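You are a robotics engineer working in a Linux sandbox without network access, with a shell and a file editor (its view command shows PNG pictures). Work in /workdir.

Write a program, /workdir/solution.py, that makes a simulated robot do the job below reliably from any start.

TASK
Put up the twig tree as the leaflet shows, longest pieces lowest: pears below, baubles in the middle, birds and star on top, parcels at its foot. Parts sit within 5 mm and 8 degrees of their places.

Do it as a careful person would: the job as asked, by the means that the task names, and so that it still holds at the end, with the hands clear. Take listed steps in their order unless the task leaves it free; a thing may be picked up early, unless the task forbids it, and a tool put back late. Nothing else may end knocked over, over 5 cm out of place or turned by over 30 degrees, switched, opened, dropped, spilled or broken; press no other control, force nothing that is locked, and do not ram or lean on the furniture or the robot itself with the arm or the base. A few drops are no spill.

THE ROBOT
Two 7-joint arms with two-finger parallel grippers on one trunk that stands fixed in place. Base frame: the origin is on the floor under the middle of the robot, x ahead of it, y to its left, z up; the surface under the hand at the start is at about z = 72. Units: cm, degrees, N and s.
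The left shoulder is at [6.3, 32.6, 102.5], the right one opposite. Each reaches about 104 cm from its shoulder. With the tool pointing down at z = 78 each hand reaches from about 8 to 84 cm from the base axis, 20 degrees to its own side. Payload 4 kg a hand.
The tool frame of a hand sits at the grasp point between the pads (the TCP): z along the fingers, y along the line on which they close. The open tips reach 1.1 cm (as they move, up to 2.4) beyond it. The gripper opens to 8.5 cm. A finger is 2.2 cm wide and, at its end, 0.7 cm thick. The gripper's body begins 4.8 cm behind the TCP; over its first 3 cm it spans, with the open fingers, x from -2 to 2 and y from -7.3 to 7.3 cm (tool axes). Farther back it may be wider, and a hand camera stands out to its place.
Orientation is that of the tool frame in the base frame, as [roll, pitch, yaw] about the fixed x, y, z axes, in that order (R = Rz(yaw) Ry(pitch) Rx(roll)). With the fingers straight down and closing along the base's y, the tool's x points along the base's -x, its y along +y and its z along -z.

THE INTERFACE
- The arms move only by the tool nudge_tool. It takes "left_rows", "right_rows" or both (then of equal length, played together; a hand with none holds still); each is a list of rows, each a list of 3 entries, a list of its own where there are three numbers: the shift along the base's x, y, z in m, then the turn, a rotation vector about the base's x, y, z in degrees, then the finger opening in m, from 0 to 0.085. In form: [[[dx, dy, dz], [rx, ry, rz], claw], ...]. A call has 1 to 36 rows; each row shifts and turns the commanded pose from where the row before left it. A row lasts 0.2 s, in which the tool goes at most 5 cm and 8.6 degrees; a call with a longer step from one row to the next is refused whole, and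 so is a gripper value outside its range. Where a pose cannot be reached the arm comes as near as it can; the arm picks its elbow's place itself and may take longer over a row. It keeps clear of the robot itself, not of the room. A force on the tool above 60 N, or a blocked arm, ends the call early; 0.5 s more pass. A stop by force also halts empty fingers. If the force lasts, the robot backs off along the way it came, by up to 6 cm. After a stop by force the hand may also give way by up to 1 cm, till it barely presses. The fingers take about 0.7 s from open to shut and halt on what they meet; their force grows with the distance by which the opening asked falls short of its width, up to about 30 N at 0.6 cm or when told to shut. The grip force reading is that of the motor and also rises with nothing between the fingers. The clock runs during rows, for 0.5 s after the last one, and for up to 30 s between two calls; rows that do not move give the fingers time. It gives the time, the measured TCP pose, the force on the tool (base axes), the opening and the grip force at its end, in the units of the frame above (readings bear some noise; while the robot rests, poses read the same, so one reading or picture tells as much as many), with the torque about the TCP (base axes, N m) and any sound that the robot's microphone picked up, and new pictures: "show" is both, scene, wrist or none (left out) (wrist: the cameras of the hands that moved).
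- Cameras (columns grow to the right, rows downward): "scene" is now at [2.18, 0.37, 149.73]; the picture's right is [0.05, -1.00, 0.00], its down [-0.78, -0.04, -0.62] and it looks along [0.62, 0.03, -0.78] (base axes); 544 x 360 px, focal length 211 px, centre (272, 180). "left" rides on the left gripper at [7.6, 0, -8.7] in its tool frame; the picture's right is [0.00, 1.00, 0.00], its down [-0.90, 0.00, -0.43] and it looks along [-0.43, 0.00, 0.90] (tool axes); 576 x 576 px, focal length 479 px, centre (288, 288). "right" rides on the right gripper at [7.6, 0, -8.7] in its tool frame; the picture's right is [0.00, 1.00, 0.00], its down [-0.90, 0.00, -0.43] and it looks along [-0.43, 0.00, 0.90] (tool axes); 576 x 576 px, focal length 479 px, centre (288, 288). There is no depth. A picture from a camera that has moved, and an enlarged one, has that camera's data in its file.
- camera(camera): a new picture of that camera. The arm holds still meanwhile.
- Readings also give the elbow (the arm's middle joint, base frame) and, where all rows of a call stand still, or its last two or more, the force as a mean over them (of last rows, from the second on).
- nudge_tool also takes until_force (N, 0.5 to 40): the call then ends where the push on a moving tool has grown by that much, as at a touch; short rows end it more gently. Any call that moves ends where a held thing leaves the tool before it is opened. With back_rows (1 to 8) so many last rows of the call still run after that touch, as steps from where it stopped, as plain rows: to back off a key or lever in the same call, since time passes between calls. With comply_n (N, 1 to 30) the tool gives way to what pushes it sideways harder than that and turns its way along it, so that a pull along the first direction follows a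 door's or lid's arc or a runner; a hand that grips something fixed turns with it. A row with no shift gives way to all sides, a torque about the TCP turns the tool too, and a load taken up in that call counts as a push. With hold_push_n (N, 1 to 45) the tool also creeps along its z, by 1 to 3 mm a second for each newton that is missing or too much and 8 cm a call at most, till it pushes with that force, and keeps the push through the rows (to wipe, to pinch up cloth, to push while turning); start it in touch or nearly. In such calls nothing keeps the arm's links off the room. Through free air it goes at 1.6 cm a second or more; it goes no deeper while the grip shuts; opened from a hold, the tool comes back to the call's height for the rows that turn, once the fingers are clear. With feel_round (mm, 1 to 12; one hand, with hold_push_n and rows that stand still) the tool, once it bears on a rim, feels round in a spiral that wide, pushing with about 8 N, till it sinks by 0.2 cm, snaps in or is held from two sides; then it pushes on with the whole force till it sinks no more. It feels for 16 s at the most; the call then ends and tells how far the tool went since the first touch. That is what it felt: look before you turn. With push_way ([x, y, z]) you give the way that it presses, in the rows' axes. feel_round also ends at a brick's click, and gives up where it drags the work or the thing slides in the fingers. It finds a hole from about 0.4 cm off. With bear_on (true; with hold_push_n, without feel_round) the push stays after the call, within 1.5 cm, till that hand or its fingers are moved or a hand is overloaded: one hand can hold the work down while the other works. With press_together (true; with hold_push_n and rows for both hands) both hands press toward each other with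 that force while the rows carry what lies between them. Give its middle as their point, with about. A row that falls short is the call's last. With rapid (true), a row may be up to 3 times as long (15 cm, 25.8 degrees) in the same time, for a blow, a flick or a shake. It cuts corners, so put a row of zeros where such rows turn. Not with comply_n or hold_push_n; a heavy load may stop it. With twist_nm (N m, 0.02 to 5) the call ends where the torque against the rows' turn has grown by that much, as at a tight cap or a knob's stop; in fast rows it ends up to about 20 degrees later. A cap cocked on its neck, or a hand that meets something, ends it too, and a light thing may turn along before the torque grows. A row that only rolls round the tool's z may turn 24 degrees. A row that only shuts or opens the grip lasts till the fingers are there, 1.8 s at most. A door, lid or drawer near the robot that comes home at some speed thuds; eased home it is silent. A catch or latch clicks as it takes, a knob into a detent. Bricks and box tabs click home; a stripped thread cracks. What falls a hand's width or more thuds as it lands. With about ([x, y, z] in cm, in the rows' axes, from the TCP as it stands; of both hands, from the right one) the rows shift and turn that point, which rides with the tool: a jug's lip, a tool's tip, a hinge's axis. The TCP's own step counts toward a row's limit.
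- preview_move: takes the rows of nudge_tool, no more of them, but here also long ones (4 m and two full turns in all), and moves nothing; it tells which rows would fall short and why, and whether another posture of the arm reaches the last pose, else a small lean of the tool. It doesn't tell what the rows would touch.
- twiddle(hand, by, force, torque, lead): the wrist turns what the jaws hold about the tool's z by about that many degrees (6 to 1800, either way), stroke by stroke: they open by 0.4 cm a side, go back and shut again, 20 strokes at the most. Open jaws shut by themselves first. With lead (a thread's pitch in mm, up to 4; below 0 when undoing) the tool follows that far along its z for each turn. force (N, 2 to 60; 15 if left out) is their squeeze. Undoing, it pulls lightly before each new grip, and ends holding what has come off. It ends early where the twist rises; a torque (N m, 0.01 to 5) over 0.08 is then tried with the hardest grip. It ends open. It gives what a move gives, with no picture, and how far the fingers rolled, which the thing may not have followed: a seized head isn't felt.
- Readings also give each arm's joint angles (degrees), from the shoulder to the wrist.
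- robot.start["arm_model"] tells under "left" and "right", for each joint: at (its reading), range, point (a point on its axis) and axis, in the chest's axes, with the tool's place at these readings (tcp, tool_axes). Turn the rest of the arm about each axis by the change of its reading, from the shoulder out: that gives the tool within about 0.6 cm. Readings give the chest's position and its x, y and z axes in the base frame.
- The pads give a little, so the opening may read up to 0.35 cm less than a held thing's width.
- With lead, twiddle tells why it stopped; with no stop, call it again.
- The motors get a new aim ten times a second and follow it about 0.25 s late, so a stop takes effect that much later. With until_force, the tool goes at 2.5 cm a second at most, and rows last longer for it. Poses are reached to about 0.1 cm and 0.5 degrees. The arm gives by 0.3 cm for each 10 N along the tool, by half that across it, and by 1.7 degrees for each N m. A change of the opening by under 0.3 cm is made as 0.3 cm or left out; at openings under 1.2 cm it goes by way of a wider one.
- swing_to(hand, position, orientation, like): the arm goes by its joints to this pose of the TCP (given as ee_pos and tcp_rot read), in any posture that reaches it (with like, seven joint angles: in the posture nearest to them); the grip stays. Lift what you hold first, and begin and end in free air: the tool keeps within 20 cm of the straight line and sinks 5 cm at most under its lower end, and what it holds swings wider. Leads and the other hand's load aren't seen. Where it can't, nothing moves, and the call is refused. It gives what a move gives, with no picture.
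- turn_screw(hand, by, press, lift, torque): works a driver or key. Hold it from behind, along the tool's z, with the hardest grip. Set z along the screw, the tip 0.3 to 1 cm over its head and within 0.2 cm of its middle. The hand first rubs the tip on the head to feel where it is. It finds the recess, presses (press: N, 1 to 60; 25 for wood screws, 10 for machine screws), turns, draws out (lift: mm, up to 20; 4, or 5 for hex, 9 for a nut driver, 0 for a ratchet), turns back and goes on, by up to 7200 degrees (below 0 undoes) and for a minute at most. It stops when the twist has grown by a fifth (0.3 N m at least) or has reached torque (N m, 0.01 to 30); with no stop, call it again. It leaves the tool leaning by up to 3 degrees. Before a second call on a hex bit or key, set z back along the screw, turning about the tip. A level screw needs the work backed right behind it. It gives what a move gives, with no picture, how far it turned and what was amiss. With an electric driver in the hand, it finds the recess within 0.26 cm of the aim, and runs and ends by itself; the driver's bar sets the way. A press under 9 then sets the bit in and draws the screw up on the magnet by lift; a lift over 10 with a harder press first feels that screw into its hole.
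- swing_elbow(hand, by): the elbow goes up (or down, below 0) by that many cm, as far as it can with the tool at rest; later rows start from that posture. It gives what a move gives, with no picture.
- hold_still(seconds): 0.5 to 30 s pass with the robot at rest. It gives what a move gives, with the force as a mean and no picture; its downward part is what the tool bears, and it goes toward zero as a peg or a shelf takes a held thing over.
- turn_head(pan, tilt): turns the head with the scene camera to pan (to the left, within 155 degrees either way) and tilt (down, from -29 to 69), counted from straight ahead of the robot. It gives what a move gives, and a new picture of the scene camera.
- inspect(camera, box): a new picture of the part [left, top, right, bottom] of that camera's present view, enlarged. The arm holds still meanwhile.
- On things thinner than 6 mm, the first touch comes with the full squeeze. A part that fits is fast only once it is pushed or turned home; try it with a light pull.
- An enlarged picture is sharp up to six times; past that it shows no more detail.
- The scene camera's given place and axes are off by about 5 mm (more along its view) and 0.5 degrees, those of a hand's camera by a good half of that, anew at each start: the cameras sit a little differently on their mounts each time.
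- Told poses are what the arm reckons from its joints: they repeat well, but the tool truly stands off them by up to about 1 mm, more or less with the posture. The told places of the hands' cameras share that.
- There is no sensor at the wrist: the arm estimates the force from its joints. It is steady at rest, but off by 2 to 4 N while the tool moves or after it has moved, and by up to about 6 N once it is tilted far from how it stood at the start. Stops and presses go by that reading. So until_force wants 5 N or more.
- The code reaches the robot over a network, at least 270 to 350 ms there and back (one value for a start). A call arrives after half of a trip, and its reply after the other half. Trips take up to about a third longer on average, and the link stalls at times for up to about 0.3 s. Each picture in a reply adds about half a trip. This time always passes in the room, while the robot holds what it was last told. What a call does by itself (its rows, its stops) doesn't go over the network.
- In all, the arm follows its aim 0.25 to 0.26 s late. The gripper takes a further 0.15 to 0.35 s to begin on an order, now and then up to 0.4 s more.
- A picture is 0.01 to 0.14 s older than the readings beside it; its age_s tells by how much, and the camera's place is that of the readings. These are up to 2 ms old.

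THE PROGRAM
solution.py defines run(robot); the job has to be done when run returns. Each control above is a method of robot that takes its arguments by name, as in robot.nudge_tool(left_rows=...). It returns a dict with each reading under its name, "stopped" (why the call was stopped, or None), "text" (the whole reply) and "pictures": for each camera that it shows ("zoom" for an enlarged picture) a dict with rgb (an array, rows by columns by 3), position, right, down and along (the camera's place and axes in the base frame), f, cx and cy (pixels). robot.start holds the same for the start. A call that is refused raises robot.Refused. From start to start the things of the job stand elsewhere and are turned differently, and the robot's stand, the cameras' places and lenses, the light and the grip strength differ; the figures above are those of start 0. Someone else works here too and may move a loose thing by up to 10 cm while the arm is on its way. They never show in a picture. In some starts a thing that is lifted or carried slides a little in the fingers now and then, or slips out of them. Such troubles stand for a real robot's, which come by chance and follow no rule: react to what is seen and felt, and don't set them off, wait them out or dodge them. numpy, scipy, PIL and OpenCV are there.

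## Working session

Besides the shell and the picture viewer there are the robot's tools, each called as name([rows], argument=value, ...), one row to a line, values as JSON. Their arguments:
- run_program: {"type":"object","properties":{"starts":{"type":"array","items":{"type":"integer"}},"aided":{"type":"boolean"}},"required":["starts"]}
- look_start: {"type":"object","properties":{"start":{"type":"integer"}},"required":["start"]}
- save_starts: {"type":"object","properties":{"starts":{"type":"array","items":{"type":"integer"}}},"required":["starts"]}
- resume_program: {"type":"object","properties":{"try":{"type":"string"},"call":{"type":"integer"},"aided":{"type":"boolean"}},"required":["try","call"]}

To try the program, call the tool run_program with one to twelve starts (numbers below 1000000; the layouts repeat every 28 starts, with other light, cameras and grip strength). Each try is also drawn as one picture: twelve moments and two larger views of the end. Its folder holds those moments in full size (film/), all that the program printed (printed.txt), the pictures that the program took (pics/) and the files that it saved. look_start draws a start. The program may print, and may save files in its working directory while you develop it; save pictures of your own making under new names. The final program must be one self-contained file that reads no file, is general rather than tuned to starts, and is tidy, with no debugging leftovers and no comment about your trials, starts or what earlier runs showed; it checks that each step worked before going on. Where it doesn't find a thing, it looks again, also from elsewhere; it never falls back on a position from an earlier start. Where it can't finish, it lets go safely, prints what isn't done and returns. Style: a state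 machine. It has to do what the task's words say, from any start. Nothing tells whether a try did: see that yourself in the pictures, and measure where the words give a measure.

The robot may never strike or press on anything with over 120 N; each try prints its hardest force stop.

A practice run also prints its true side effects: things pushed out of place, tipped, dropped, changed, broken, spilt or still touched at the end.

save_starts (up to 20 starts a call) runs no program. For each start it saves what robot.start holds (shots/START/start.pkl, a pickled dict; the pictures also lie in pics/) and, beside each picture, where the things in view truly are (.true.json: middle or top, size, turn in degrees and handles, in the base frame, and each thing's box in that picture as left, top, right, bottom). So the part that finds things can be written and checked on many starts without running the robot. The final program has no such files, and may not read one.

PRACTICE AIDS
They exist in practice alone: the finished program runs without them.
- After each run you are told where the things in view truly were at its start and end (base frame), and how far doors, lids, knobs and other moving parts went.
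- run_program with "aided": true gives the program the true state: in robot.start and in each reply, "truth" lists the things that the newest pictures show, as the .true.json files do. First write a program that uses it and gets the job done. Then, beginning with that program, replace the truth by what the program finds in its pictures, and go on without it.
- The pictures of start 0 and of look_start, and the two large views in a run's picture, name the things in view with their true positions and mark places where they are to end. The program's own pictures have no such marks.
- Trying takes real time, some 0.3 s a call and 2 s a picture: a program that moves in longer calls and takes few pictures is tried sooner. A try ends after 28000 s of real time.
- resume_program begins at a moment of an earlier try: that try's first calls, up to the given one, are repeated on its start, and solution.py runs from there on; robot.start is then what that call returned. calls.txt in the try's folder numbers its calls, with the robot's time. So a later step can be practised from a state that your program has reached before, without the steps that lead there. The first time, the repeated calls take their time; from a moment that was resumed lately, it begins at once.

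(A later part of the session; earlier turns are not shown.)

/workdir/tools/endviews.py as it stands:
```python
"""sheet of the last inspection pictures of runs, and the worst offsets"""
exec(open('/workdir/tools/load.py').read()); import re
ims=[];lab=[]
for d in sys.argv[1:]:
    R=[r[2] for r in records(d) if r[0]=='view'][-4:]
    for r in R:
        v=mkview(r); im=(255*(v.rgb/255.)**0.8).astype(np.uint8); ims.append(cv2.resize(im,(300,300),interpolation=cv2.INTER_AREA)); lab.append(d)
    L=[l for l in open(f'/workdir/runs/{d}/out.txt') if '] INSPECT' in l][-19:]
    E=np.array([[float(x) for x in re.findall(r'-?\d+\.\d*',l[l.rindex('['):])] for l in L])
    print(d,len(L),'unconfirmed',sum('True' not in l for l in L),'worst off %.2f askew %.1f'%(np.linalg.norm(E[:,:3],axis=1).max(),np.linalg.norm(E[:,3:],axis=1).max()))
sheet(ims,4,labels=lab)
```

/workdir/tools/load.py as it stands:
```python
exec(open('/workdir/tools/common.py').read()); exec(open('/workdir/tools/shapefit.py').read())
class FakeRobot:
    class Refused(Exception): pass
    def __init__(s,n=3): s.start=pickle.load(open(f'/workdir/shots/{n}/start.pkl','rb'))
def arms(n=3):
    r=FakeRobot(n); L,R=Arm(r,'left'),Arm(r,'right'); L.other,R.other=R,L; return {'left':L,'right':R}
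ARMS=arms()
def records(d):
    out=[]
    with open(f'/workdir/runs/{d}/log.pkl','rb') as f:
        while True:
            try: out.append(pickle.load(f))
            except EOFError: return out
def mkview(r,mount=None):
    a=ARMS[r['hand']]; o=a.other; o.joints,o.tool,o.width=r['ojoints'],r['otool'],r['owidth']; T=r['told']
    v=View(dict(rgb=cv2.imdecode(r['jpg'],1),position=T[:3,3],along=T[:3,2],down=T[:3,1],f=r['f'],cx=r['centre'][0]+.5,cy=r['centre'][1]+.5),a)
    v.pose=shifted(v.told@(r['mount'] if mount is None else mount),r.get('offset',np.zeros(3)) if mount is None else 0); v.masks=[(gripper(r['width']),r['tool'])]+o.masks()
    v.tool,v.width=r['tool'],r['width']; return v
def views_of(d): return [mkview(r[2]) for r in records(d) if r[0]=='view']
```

```bash
cd /workdir && cat src/i_work.py
```

```text
# ---------------------------------------------------------------------------
# What the two arms can do: move about, look, take, hand over, seat and put down.
# ---------------------------------------------------------------------------

GUARD = 12.0


class Astray(Trouble):
    """A thing is not where it was thought to be."""

    def __init__(self, thing):
        super().__init__(f"the {thing.kind.name} is not where it was")
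        self.thing = thing


def must(stopped):
    if stopped:
        raise Trouble(f"a move was stopped: {stopped}")


class Worker:
    """The two arms at work in the scene."""

    def __init__(self, robot):
        self.arms = left, right = [Arm(robot, "left"), Arm(robot, "right")]
        left.other, right.other = right, left
        self.scene = Scene()
        self.planner = Planner(self.scene, self.arms)
        self.aim = None

    # Moving.

    def route(self, arm, goal, then=(), tries=None):
        """A way to the goal, if the other arm leaves the hand room there and at the pose that follows.
        Ways are planned for the usual posture, so an arm that has fallen into another is first swung home."""
        if not arm.usual:
            self.swing_home(arm)
        other = Clutter(arm.other.clouds(), free=True)
        if min(other.hand_room(arm, tool) for tool in [goal, *then[:1]]) < 1.5:
            return None
        return Router(arm, goal, self.scene.clutter(more=arm.other.clouds())).route(then, tries)

    def drive(self, arm, route):
        """Goes along a route, with a rest at each corner. The elbow is swung where a leg asks for it."""
        path = []
        for posture, leg in route:
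            if path and (posture is not None or not leg):
                must(arm.play(path))
                DEV.log("drive", arm.name, len(path), gap(arm.tool, path[-1]), arm.joints, round(arm.swivel(arm.joints)))  #D
                off, askew = gap(arm.tool, path[-1])
                if off > 0.8 or askew > 3:
                    raise Trouble(f"the {arm.name} arm fell short of its aim")
                path = []
            if posture is not None:
                arm.set_elbow(posture)
            path += path[-1:] + leg

    def travel(self, arm, goal, then=(), make_way=True):
        """Takes the hand to a pose. If there is no way, the other arm and then this one go home first."""
        self.aim = arm, goal
        for parked in [None] + [arm.other] * make_way + [arm]:
            if parked:
                self.park(parked)
            route = self.route(arm, goal, then, tries=22 if make_way and not parked else None)
            if route:
                return self.drive(arm, route)
        raise Trouble(f"the {arm.name} arm finds no way")

    def park(self, arm):
        """Takes the arm to its home, in its usual posture."""
        if gap(arm.tool, arm.home)[0] < 1 and abs(arm.swivel(arm.joints) - SWIVEL) < 20:
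            return
        route = self.route(arm, arm.home)
        if route:
            self.drive(arm, route)
        else:
            self.swing_home(arm)

    def swing_home(self, arm):
        """Takes the hand up and toward its home by the clearest way, without turning it, and swings the rest."""
        def way(by):
            first = shifted(arm.tool, by)
            above = shifted(first, max(107 - first[2, 3], 0) * EZ)
            aside = shifted(above, 0.5 * (arm.home - above)[:3, 3] * [1, 1, 0])
            return glide(arm.tool, first, 2) + glide(first, above, 2) + glide(above, aside, 2)

        DEV.log("swing home", arm.name, arm.joints)  #D
        clutter = self.scene.clutter(more=arm.other.clouds())
        ways = map(way, [0 * EZ, -7 * arm.tool[:3, 2], *(10 * directions(24)[:12])])
        path = min(ways, key=lambda path: sum((AMPLE - clutter.hand_room(arm, tool)) ** 4 for tool in path))
        must(arm.play(path, until_force=25))
        arm.swing(shifted(arm.home, 8 * EZ))
        must(arm.slide(arm.home, 4))

    def back_off(self, arm):
        """Draws the hand back or up, whichever is clearer."""
        def room(way):
            return round(min(clutter.hand_room(arm, tool) for tool in glide(arm.tool, way, 1.2)), 1)

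        clutter = self.scene.clutter(more=arm.other.clouds())
        ways = [shifted(arm.tool, LIFT * EZ), backed(arm.tool, LIFT)][::1 if arm.load else -1]
        arm.slide(max(ways, key=room), 1.0, until_force=25)

    # Looking.

    def view_from(self, arm, points, distances, azimuths, elevations, across=()):
        """Takes the hand's camera to where it sees these points, from one of these sides (the first are preferred),
        looking across the sight lines from some other eyes if it can. Tells whether it got there."""
        sides = list(itertools.product(distances, azimuths, elevations))
        eyes = [points.mean(0) + distance * bearing(azimuth, elevation) for distance, azimuth, elevation in sides]
        costs = np.array([0.05 * abs(distance - distances[0]) + 0.04 * abs(elevation - elevations[0])
                          for distance, _, elevation in sides])
        for eye in across:
            costs += 3 * (unit(eyes - points.mean(0)) @ unit(eye - points.mean(0))) ** 2
        for tool in itertools.islice(self.planner.viewpoints(arm, points, eyes, costs), 0, 40, 3):
            route = self.route(arm, tool, tries=22)
            if route:
                self.aim = arm, tool
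                self.drive(arm, route)
                return True
        return False

    def views_around(self, centre, distance=28, elevations=(65, 50, 80, 35), radius=np.inf):
        """Pictures of a place from four sides, by the empty hands that get there; enlarged to show this radius."""
        views, points = [], centre + min(radius / 14, 1) * np.vstack([square(3, 0), square(7, 0)])
        for side in (135, 45, -45, -135):
            azimuths = side + np.arange(-30, 31, 15)
            for arm in sorted(self.arms, key=lambda arm: -arm.side * (centre[1] + 0.15 * side)):
                if not arm.load and self.view_from(arm, points, (distance, distance + 7), azimuths, elevations):
                    views.append(arm.picture(centre, radius))
                    break
        return views

    def survey_views(self, round_):
        """Pictures of the whole table, each round from other places."""
        views, nudge = [], np.array([(0, 0, 0), (5, -7, -3), (-3, 5, 2)][round_ % 3])
        for arm in self.arms:
            self.park(arm.other)
            for k, x in enumerate((36, 48, 60, 70)):
                for y in (46, 28, 10)[::-1 if k % 2 else 1]:
                    lean = turn(EY * -(15 if x + nudge[0] > 62 else 0))
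                    stations = (pose(nudge * [1, arm.side, 1] + (x, y * arm.side, z), lean @ DOWN) for z in (100, 107))
                    clutter = self.scene.clutter()
                    routes = (self.route(arm, s, tries=12) for s in stations if clutter.hand_room(arm, s) > 2)
                    route = next(filter(None, routes), None)
                    if route:
                        self.drive(arm, route)
                        views.append(arm.picture())
        return views

    def confirm(self, thing, views, slack=None):
        """Fits a resting thing anew. Tells whether it is there, or None if the views show too little of it."""
        slack = slack or ((0.4, 0.4, 0.06, 0.3, 0.3, 8) if thing.upright else (0.4, 0.4, 0.08, 4, 4, 8))
        body = Body(*thing.solid, best_views(views, *thing.solid, 4), slack)
        locate([body], self.scene.solids([thing]))
        if body.seen < GLIMPSE:
            return None
        if body.score > CONFIRMED:
            thing.pose = thing.kind.like(body.pose, thing.pose)
        return body.score > CONFIRMED

    def examine(self, part):
        """Finds which way up a small part lies, from enlarged pictures."""
        views = self.views_around(part.centre, 25, (30, 40, 50, 62, 76), 3.2)
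        found = find_turn(part, views, self.scene.solids([part]))
        DEV.log("EXAMINE", part.kind.name, len(views), round(found.merit, 2), found.upright, found.pose[2, :3], part.pose[2, :3], found.centre - part.centre)  #D
        if len(views) > 1 and found.merit > CONFIRMED:
            part.pose, part.upright = found.pose, found.upright
            part.settle()

    def take_stock(self, views, low, high, top=82, least=LIKELY):
        """Checks what is known to lie in a part of the table against new pictures, and looks there for the rest."""
        scene = self.scene
        low, high = np.maximum(low, scene.table[0]), np.minimum(high, scene.table[1])
        for thing in [scene.base] * bool(scene.base) + [t for t in scene.things if t.kind in RACKS] + scene.loose:
            if table_margin((low, high), thing.centre) > 0 and self.confirm(thing, views) is False:
                self.find_again(thing, views, low - 10 * thing.kind.flat, high + 10 * thing.kind.flat)
        for wanted, bottom, top in (([BASE] + RACKS, 73, 77.5), ([LEAFLET], 73, 80), (PARTS, 72.15, top)):
            wanted = self.missing(wanted)
            if wanted:
                found = search(views, (*low, bottom), (*high, top), scene.table, wanted, scene.things)
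                DEV.log("found", [(t.kind.name, round(t.merit, 2), t.pose[:3, 3]) for t in found], "of", len(wanted))  #D
                scene.add([thing for thing in found if thing.merit > least])

    def find_again(self, thing, views, low, high):
        """Forgets a part that is gone from its place; the base or a rack is followed to its new place."""
        scene = self.scene
        if not thing.kind.flat:
            return scene.things.remove(thing)
        riders = scene.tree if thing is scene.base else [thing]
        known = [other for other in scene.things if other.kind.flat and other not in riders]
        for found in search(views, (*low, 73), (*high, 77.5), scene.table, [thing.kind], known):
            motion = found.pose @ inv(thing.pose)
            for rider in riders:
                rider.pose = motion @ rider.pose

    def missing(self, kinds):
        kinds = list(kinds)
        for thing in self.scene.things + [arm.load for arm in self.arms if arm.load]:
            if thing.kind in kinds:
                kinds.remove(thing.kind)
        return kinds

    def base_views(self, arm, base):
        """Pictures of the base from the robot's side of it, in ways that differ widely."""
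        self.park(arm.other)
        points, views = apply(base.pose, ring(7, 2, 6)), []
        for swing, elevation in ((-65, 40), (-30, 72), (0, 38), (45, 52), (0, 84)):
            azimuths = 180 + arm.side * swing + np.array([0, -12, 12])
            if self.view_from(arm, points, (27, 33), azimuths, np.minimum(elevation + np.array([0, 8, -6, 16]), 88)):
                views.append(arm.picture())
        return views

    def calibrate(self, views):
        """Finds the table and the base in these views, and adjusts both hands so that they see the base alike."""
        table = table_outline(views)
        base = next(iter(search(views, (*table[0], 73), (*table[1], 77.5), table, [BASE], [])), None)
        if not base:
            raise Trouble("the base is not to be seen")
        places = [arm.sight_base(base, self.base_views(arm, base)) for arm in self.arms]
        if gap(*places)[0] > 0.8:
            raise Trouble("the base has moved")
        middle = np.r_[np.mean(places, axis=0)[:2, 3], TABLE]
        for arm, place in zip(self.arms, places):
            arm.offset = middle - place[:3, 3]
            arm.tool = shifted(arm.tool, arm.offset)
        DEV.log("offsets", [arm.offset for arm in self.arms], [yaw_of(p) for p in places])  #D
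        for view in views:
            view.pose = view.hand.corrected(view.told)
        base.pose = yawed(yaw_of(places[0]), middle)
        self.scene.table = table
        self.scene.add([base])

    def held_body(self, arm, views):
        """What the arm holds, ready to be fitted: the pads fix it across, but it may slide and turn along them."""
        if not arm.holds_on():
            raise Trouble(f"the {arm.load.kind.name} has slipped out")
        across, askew = (0.04, 0.6) if arm.hold.flush else (0.08, 5.0)
        return Body(arm.load.kind.shape, arm.tool @ inv(arm.hold.squared()), views,
                    (0.25, across, 0.25, askew, 6, askew), arm.tool[:3, :3], arm.hold.spot)

    @staticmethod
    def bearer_body(step, views):
        """The part that a step's part goes on, ready to be fitted. The joints below it leave it some play."""
        bearer, joint = step.parent.part, step.offset[:3, 3]
        slack = (0.25, 0.25, 0.1, 0.4, 0.4, 2) if bearer.kind is BASE else (0.3, 0.3, 0.15, 1, 1, 3)
        return Body(bearer.kind.shape, levelled(bearer.pose, joint), views, slack, pivot=joint)

    def measure(self, arm, views, step=None):
        """Finds how a part sits in the arm's hand and, for a step, where its place is. Tells whether it is seen."""
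        bodies = [self.held_body(arm, views)] + ([self.bearer_body(step, views)] if step else [])
        locate(bodies, self.scene.solids([step and step.parent.part]), [view for view in views if view.hand is not arm])
        if step and bodies[1].score > DOUBTFUL:
            step.parent.part.pose = bodies[1].pose
        elif step and bodies[1].seen > 2 * GLIMPSE:
            raise Astray(step.parent.part)
        if bodies[0].score > DOUBTFUL:
            arm.hold = arm.hold.found_at(inv(arm.load.kind.like(bodies[0].pose, bodies[0].first)) @ arm.tool)
        return bodies[0].score > DOUBTFUL

    # Handling.

    @staticmethod
    def close_in(arm, grasp):
        """Brings the open fingers in along their length."""
        near = backed(grasp, 4)
        must(arm.play(glide(arm.tool, near, 1) + glide(near, grasp, 0.5), until_force=GUARD))

    @staticmethod
    def close_on(arm, thing, hold):
        """Shuts the fingers, and checks by their opening that they have the thing."""
        arm.grip(0)
        DEV.log("grip", arm.name, thing.kind.name, hold.width, arm.width, arm.force)  #D
        if not max(hold.width - 0.5, 0.2) < arm.width < hold.width + 0.5:
            arm.grip(hold.gape)
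            raise Trouble(f"the fingers missed the {thing.kind.name}")
        arm.load, arm.hold = thing, hold

    def let_go(self, arm, back=STANDOFF):
        """Opens the fingers and draws them back."""
        arm.grip(arm.hold.gape)
        arm.load = None
        must(arm.slide(backed(arm.tool, back), 1.5))

    def take(self, pick):
        """Looks at a thing from near by and grips it. Does nothing, and tells so, if it lies otherwise than planned."""
        _, arm, thing, hold = pick
        planned = thing.pose @ hold.tool
        arm.opening = hold.gape
        self.travel(arm, backed(planned, STANDOFF), [planned, shifted(planned, LIFT * EZ)])
        if not self.confirm(thing, [arm.picture(thing.centre, thing.kind.shape.radius + 2)]):
            raise Astray(thing)
        grasp = lifted_clear(thing.pose @ hold.tool, hold.width, hold.gape, TABLE + 0.12)
        if gap(grasp, planned)[0] > 0.5 or gap(grasp, planned)[1] > 6:
            return False
        self.close_in(arm, grasp)
        self.close_on(arm, thing, hold.found_at(inv(thing.pose) @ grasp))
        return True

    def lift(self, arm):
        self.scene.things.remove(arm.load)
        first = shifted(arm.tool, 2 * EZ)
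        must(arm.play(glide(arm.tool, first, 0.5) + glide(first, shifted(arm.tool, LIFT * EZ), 1.3)))

    def draw_base(self, arm, site):
        """Takes most of the weight off the held base, draws it to the site and lets go."""
        base, start = self.scene.base, arm.tool
        end = shifted(start, (site - base.pose[:3, 3]) * [1, 1, 0])
        up, over = shifted(start, 0.7 * EZ), shifted(end, 0.7 * EZ)
        arm.play(glide(start, up, 0.3) + glide(up, over, 0.8) + glide(over, end, 0.3) + [end] * 2)
        self.scene.move_tree(pose((arm.tool - start)[:3, 3] * [1, 1, 0]))
        self.let_go(arm, STANDOFF + 3)
        if not self.confirm(base, [arm.picture()], (0.6, 0.6, 0.06, 0.2, 0.2, 8)):
            raise Astray(base)

    def hand_over(self, giver, exchange):
        taker, thing, taken = giver.other, giver.load, exchange.taken
        shape, meeting = thing.kind.shape, exchange.place @ giver.hold.tool
        self.travel(giver, meeting, [backed(meeting, STANDOFF)])
        self.measure(giver, [giver.picture()])
        taker.opening = taken.gape
        planned = giver.load_pose @ taken.tool
        self.travel(taker, backed(planned, STANDOFF), make_way=False)
        views = [taker.picture(apply(giver.load_pose, shape.centre), shape.radius + 1.5), giver.picture()]
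        body = Body(shape, giver.load_pose, views, (0.25, 0.25, 0.25, 5, 5, 5), pivot=giver.hold.spot)
        locate([body], self.scene.solids(), views[1:])
        if body.score < DOUBTFUL or not giver.holds_on():
            raise Trouble(f"the {thing.kind.name} is not held as it should be")
        place = thing.kind.like(body.pose, body.first)
        giver.hold = giver.hold.found_at(inv(place) @ views[1].pose @ inv(CAMERA @ giver.mount))
        grasp = place @ taken.tool
        giving_hand = Clutter([(apply(place @ giver.hold.tool, gripper(giver.width).skin(0.6)), 0.0)], free=True)
        if min(giving_hand.room(gripper(taken.gape), backed(grasp, by)) for by in (0, 2, 4)) < 0.1:
            raise Trouble(f"the {thing.kind.name} has moved too close to the fingers that hold it")
        self.close_in(taker, grasp)
        self.close_on(taker, thing, taken)
        self.let_go(giver)

    def watch(self, arm, step, earlier):
        """Takes the other hand to where it sees the joint from the side, and otherwise than in the earlier views.
        Tells whether it could."""
        joint = apply(step.place, (0, 0, 0.3))
        points = np.vstack([joint + ring(1.0, 0.3, 6), joint + ring(1.0, step.depth + 0.6, 6)])
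        eyes = [(arm.tool @ CAMERA)[:3, 3]] + [view.eye for view in earlier]
        return self.view_from(arm.other, points, (26, 32, 21), range(0, 360, 15), (18, 28, 38, 48), eyes)

    @staticmethod
    def side_views(arm, step, watched):
        middle = apply(step.place, step.kind.shape.centre * [0.6, 0, 0.5])
        return [arm.other.picture(middle, 0.6 * step.kind.shape.radius + 2.5)] if watched else []

    def joint_views(self, arm, step, watched):
        return [arm.picture()] + self.side_views(arm, step, watched)

    def line_up(self, arm, step, watched, earlier):
        """Moves the held part till it is seen to hover right over its joint."""
        for _ in range(5):
            if not self.measure(arm, self.joint_views(arm, step, watched) + earlier, step):
                raise Trouble(f"the {step.kind.name} is not held as it should be")
            if self.scene.clutter().room(gripper(arm.hold.gape), step.place @ arm.hold.tool, table=False) < -0.05:
                raise Trouble(f"the {step.kind.name} has slid so that the fingers would not fit in")
            off, askew = gap(arm.load_pose, step.hover)
            DEV.log("hover", show(inv(step.hover) @ arm.load_pose))  #D
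            if off < 0.25 and askew < 2.5:
                return
            must(arm.slide(step.hover @ arm.hold.tool, 0.5))
            earlier = []
        raise Trouble(f"the {step.kind.name} cannot be lined up")

    def seat(self, arm, step):
        """Lines the held part up over its place by sight, pushes it home and lets go. Returns views of the result."""
        part, watched, seat = arm.load, False, step.place @ arm.hold.tool
        self.travel(arm, shifted(seat, LIFT * EZ), [seat])
        self.measure(arm, [arm.picture()], step)
        for misses in range(3):
            must(arm.slide(step.hover @ arm.hold.tool, 0.5, until_force=GUARD))
            earlier = self.side_views(arm, step, watched)
            watched = self.watch(arm, step, earlier) or watched
            self.line_up(arm, step, watched, earlier)
            if self.push_home(arm, step, feel=misses > 0):
                seen = self.measure(arm, self.joint_views(arm, step, watched), step)
                if seen and gap(arm.load_pose, step.place)[0] < 0.25:
                    break
            must(arm.slide(shifted(arm.tool, (step.hover - arm.load_pose)[2, 3] * EZ), 0.4))
        else:
            raise Trouble(f"the {part.kind.name} does not go in")
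        part.pose, part.upright = arm.load_pose, True
        self.scene.things.append(part)
        self.let_go(arm, 5)
        return self.joint_views(arm, step, watched)

    @staticmethod
    def push_home(arm, step, feel):
        """Lowers the held part into its joint; on the rim it may feel round for the hole. Tells whether it went in."""
        seat = step.place @ arm.hold.tool
        start = shifted(seat, (step.depth + 0.4) * EZ)
        stopped = arm.play([start] * 2 + glide(start, shifted(seat, -0.08 * EZ), 0.2), until_force=8)
        DEV.log("push", stopped, show(inv(step.place) @ arm.load_pose), arm.force)  #D
        if stopped and feel and step.kind not in ORNAMENTS and arm.tool[2, 3] - seat[2, 3] > 0.15:
            arm.play([arm.tool] * 2, hold_push_n=8, feel_round=4, push_way=[0, 0, -1])
            DEV.log("feel", show(inv(step.place) @ arm.load_pose), arm.force, DEV.reply["text"][:300])  #D
        return arm.tool[2, 3] - seat[2, 3] < 0.2

    def sits_right(self, part, step, views):
        """Fits a part, and the one that bears it, to the pictures. Tells whether it sits in its place."""
        bodies = [Body(*part.solid, views, (0.25, 0.25, 0.2, 3, 3, 3), pivot=(0, 0, 0)), self.bearer_body(step, views)]
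        locate(bodies, self.scene.solids([part, step.parent.part]), views[1:])
        for thing, body in zip((part, step.parent.part), bodies):
            if body.score > DOUBTFUL:
                thing.pose = thing.kind.like(body.pose, thing.pose)
        DEV.log("SITS", part.kind.name, show(inv(step.place) @ part.kind.like(part.pose, step.place)))  #D
        return bodies[0].score > DOUBTFUL and step.takes(part.pose)

    def still_sits(self, step, views):
        """Whether a step's part is seen in its place; None if the views show too little of it."""
        step.part.pose = step.kind.like(step.place, step.part.pose)
        there = self.confirm(step.part, views, (0.25, 0.25, 0.2, 2, 2, 3))
        DEV.log("INSPECT", step.kind.name, there, show(inv(step.place) @ step.kind.like(step.part.pose, step.place)))  #D
        return there and step.takes(step.part.pose)

    def inspect_tree(self):
        """Looks at the tree from all round, and once more from other sides if anything seems amiss.
        What no longer sits in its place is looked for, and counts as loose again."""
        scene = self.scene
        top = max(part.centre[2] for part in scene.tree) + 4
        middle = np.r_[scene.base.pose[:2, 3], (TABLE + top) / 2]
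        views, doubted = [], [step for step in scene.steps[1:] if step.part]
        for distance, elevations in ((33, (35, 45, 25, 55)), (28, (60, 50, 70))):
            latest = self.views_around(middle, distance, elevations)
            views += latest
            if self.confirm(scene.base, latest, (0.3, 0.3, 0.1, 0.3, 0.3, 3)) is False:
                self.find_again(scene.base, latest, middle[:2] - 22, middle[:2] + 22)
            doubted = [step for step in doubted if self.still_sits(step, latest) is False]
            if not doubted:
                break
        for step in scene.steps[::-1]:
            step.sound = step not in doubted
            if not step.sound and not any(above.part and above.parent is step for above in scene.steps):
                step.part = None
        self.take_stock(views, middle[:2] - 16, middle[:2] + 16, top + 2)

    def put_down(self, arm, site):
        self.measure(arm, [arm.picture()])
        hold, place = self.planner.resting_place(arm, site)
        thing, tool = arm.load, place @ hold.tool
        self.travel(arm, shifted(tool, LIFT * EZ), [tool])
        arm.slide(shifted(tool, -0.1 * EZ), 0.5, until_force=6)
        if not arm.holds_on():
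            raise Trouble(f"the {thing.kind.name} has slipped out")
        thing.pose, thing.upright = place, place[2, 2] > 0.99
        self.scene.add([thing])
        self.let_go(arm)
        if not self.confirm(thing, [arm.picture(thing.centre, thing.kind.shape.radius + 2)]):
            raise Astray(thing)
```

```bash
cd /workdir && grep -n "INSPECT\|SITS" runs/022_start62/out.txt | cut -c1-200 | tail -50; python3 tools/endviews.py 022_start62 022_start63 022_start66 022_start67 022_start68 022_start70
```

```text
93:[129 291s r551 c75] SITS white parcel [ 0.   -0.01  0.   -0.04 -0.11  0.43]
112:[147 322s r579 c76] SITS purple parcel [ 0.03 -0.03  0.01  0.08 -0.35 -0.23]
131:[165 351s r607 c77] SITS red parcel [ 0.08 -0.04  0.01 -0.26 -1.12 -0.27]
150:[183 378s r637 c78] SITS long trunk piece [ 0.01 -0.06 -0.01 -0.41  0.01 -0.28]
169:[201 414s r675 c81] SITS long branch [0.1  0.01 0.   0.58 1.49 0.43]
189:[221 457s r717 c83] SITS long branch [ 0.09 -0.01  0.    0.23  1.27 -0.03]
209:[243 501s r765 c84] SITS medium trunk piece [ 0.02  0.02 -0.03  0.1  -0.31 -0.17]
237:[274 569s r833 c89] SITS medium branch [ 0.07 -0.01  0.03 -0.23  1.81  0.24]
270:[304 637s r910 c101] SITS medium branch [0.13 0.01 0.02 0.12 1.31 0.26]
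290:[324 675s r963 c103] SITS short trunk piece [ 0.01 -0.01 -0.02 -0.21 -0.25  0.25]
333:[372 798s r1111 c129] SITS short branch [ 0.09  0.01  0.02  0.12  1.46 -0.2 ]
375:[419 940s r1332 c178] SITS short branch [ 0.06  0.01 -0.    0.23  1.36 -0.3 ]
409:[454 1013s r1400 c182] SITS star [-0.    0.   -0.    0.13  0.32 -0.2 ]
428:[473 1048s r1434 c185] SITS pear [ 0.02 -0.11 -0.05 -0.42  1.19  0.  ]
447:[492 1084s r1471 c188] SITS pear [-0.01 -0.03 -0.01 -0.17  1.03  0.  ]
466:[510 1117s r1506 c191] SITS bauble [-0.05  0.02 -0.   -0.2   0.53  0.  ]
485:[528 1148s r1538 c193] SITS bauble [-0.    0.01 -0.01 -0.4   0.06  0.  ]
506:[551 1195s r1585 c197] SITS bird [-0.05  0.    0.02  0.12  0.93  0.45]
529:[578 1241s r1629 c200] SITS bird [-0.03  0.04  0.02 -0.66  0.72  0.47]
531:[578 1241s r1629 c200] == INSPECT bird
538:[589 1272s r1654 c205] INSPECT red parcel True [ 0.   -0.08  0.02 -1.43  0.66 -2.38]
540:[589 1272s r1655 c206] INSPECT white parcel True [-0.   -0.08  0.12  1.03  0.55  0.35]
542:[589 1272s r1656 c208] INSPECT purple parcel True [ 0.07 -0.03  0.05  0.15 -1.   -2.88]
544:[589 1272s r1658 c208] INSPECT long trunk piece False [0. 0. 0. 0. 0. 0.]
546:[589 1272s r1659 c209] INSPECT long branch True [ 0.04  0.25 -0.07  0.77  1.19  0.72]
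548:[589 1272s r1660 c210] INSPECT long branch False [0. 0. 0. 0. 0. 0.]
550:[589 1272s r1661 c211] INSPECT medium trunk piece True [-0.33 -0.03  0.01 -0.15  1.7  -0.68]
552:[589 1272s r1662 c212] INSPECT medium branch True [ 0.3  -0.01  0.01  0.4   0.54  2.12]
554:[589 1272s r1663 c213] INSPECT medium branch True [-0.14 -0.1  -0.03  0.49  1.74  2.01]
556:[589 1272s r1664 c214] INSPECT short trunk piece False [0. 0. 0. 0. 0. 0.]
558:[589 1272s r1664 c215] INSPECT short branch True [ 0.27 -0.11  0.04  0.66  0.72  1.1 ]
560:[589 1272s r1665 c216] INSPECT short branch False [0. 0. 0. 0. 0. 0.]
562:[589 1272s r1666 c217] INSPECT star True [-0.16 -0.16 -0.25 -0.9   0.04  0.24]
564:[589 1272s r1667 c218] INSPECT pear True [ 0.18 -0.28 -0.1  -2.61  0.56  0.01]
566:[589 1272s r1668 c218] INSPECT pear False [ 0.  0.  0. -0.  0. -0.]
568:[589 1272s r1668 c219] INSPECT bauble True [-0.04 -0.21 -0.15 -0.    0.21  0.  ]
570:[589 1272s r1669 c220] INSPECT bauble True [-0.06 -0.21 -0.01 -0.1  -0.06 -0.  ]
572:[589 1272s r1670 c221] INSPECT bird True [ 0.18  0.02  0.03  0.64  0.73 -0.05]
574:[589 1272s r1671 c221] INSPECT bird True [ 0.3   0.19 -0.2   0.58  0.64  4.14]
583:[602 1312s r1700 c223] INSPECT long trunk piece True [ 0.06  0.02 -0.1   0.68 -0.46  0.19]
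585:[602 1312s r1700 c224] INSPECT long branch True [ 0.1  -0.01 -0.07  0.49  0.94  1.02]
587:[602 1312s r1701 c225] INSPECT short trunk piece False [0. 0. 0. 0. 0. 0.]
589:[602 1312s r1702 c226] INSPECT short branch True [ 0.21  0.15 -0.16 -1.25 -0.05  0.16]
591:[602 1312s r1703 c226] INSPECT pear True [ 0.03  0.01  0.13 -1.12  0.22  0.  ]
022_start62 19 unconfirmed 5 worst off 0.41 askew 4.2
022_start63 19 unconfirmed 0 worst off 0.16 askew 1.8
022_start66 19 unconfirmed 0 worst off 0.15 askew 2.0
022_start67 19 unconfirmed 1 worst off 0.15 askew 3.7
022_start68 19 unconfirmed 0 worst off 0.17 askew 2.5
022_start70 19 unconfirmed 0 worst off 0.14 askew 1.6
```

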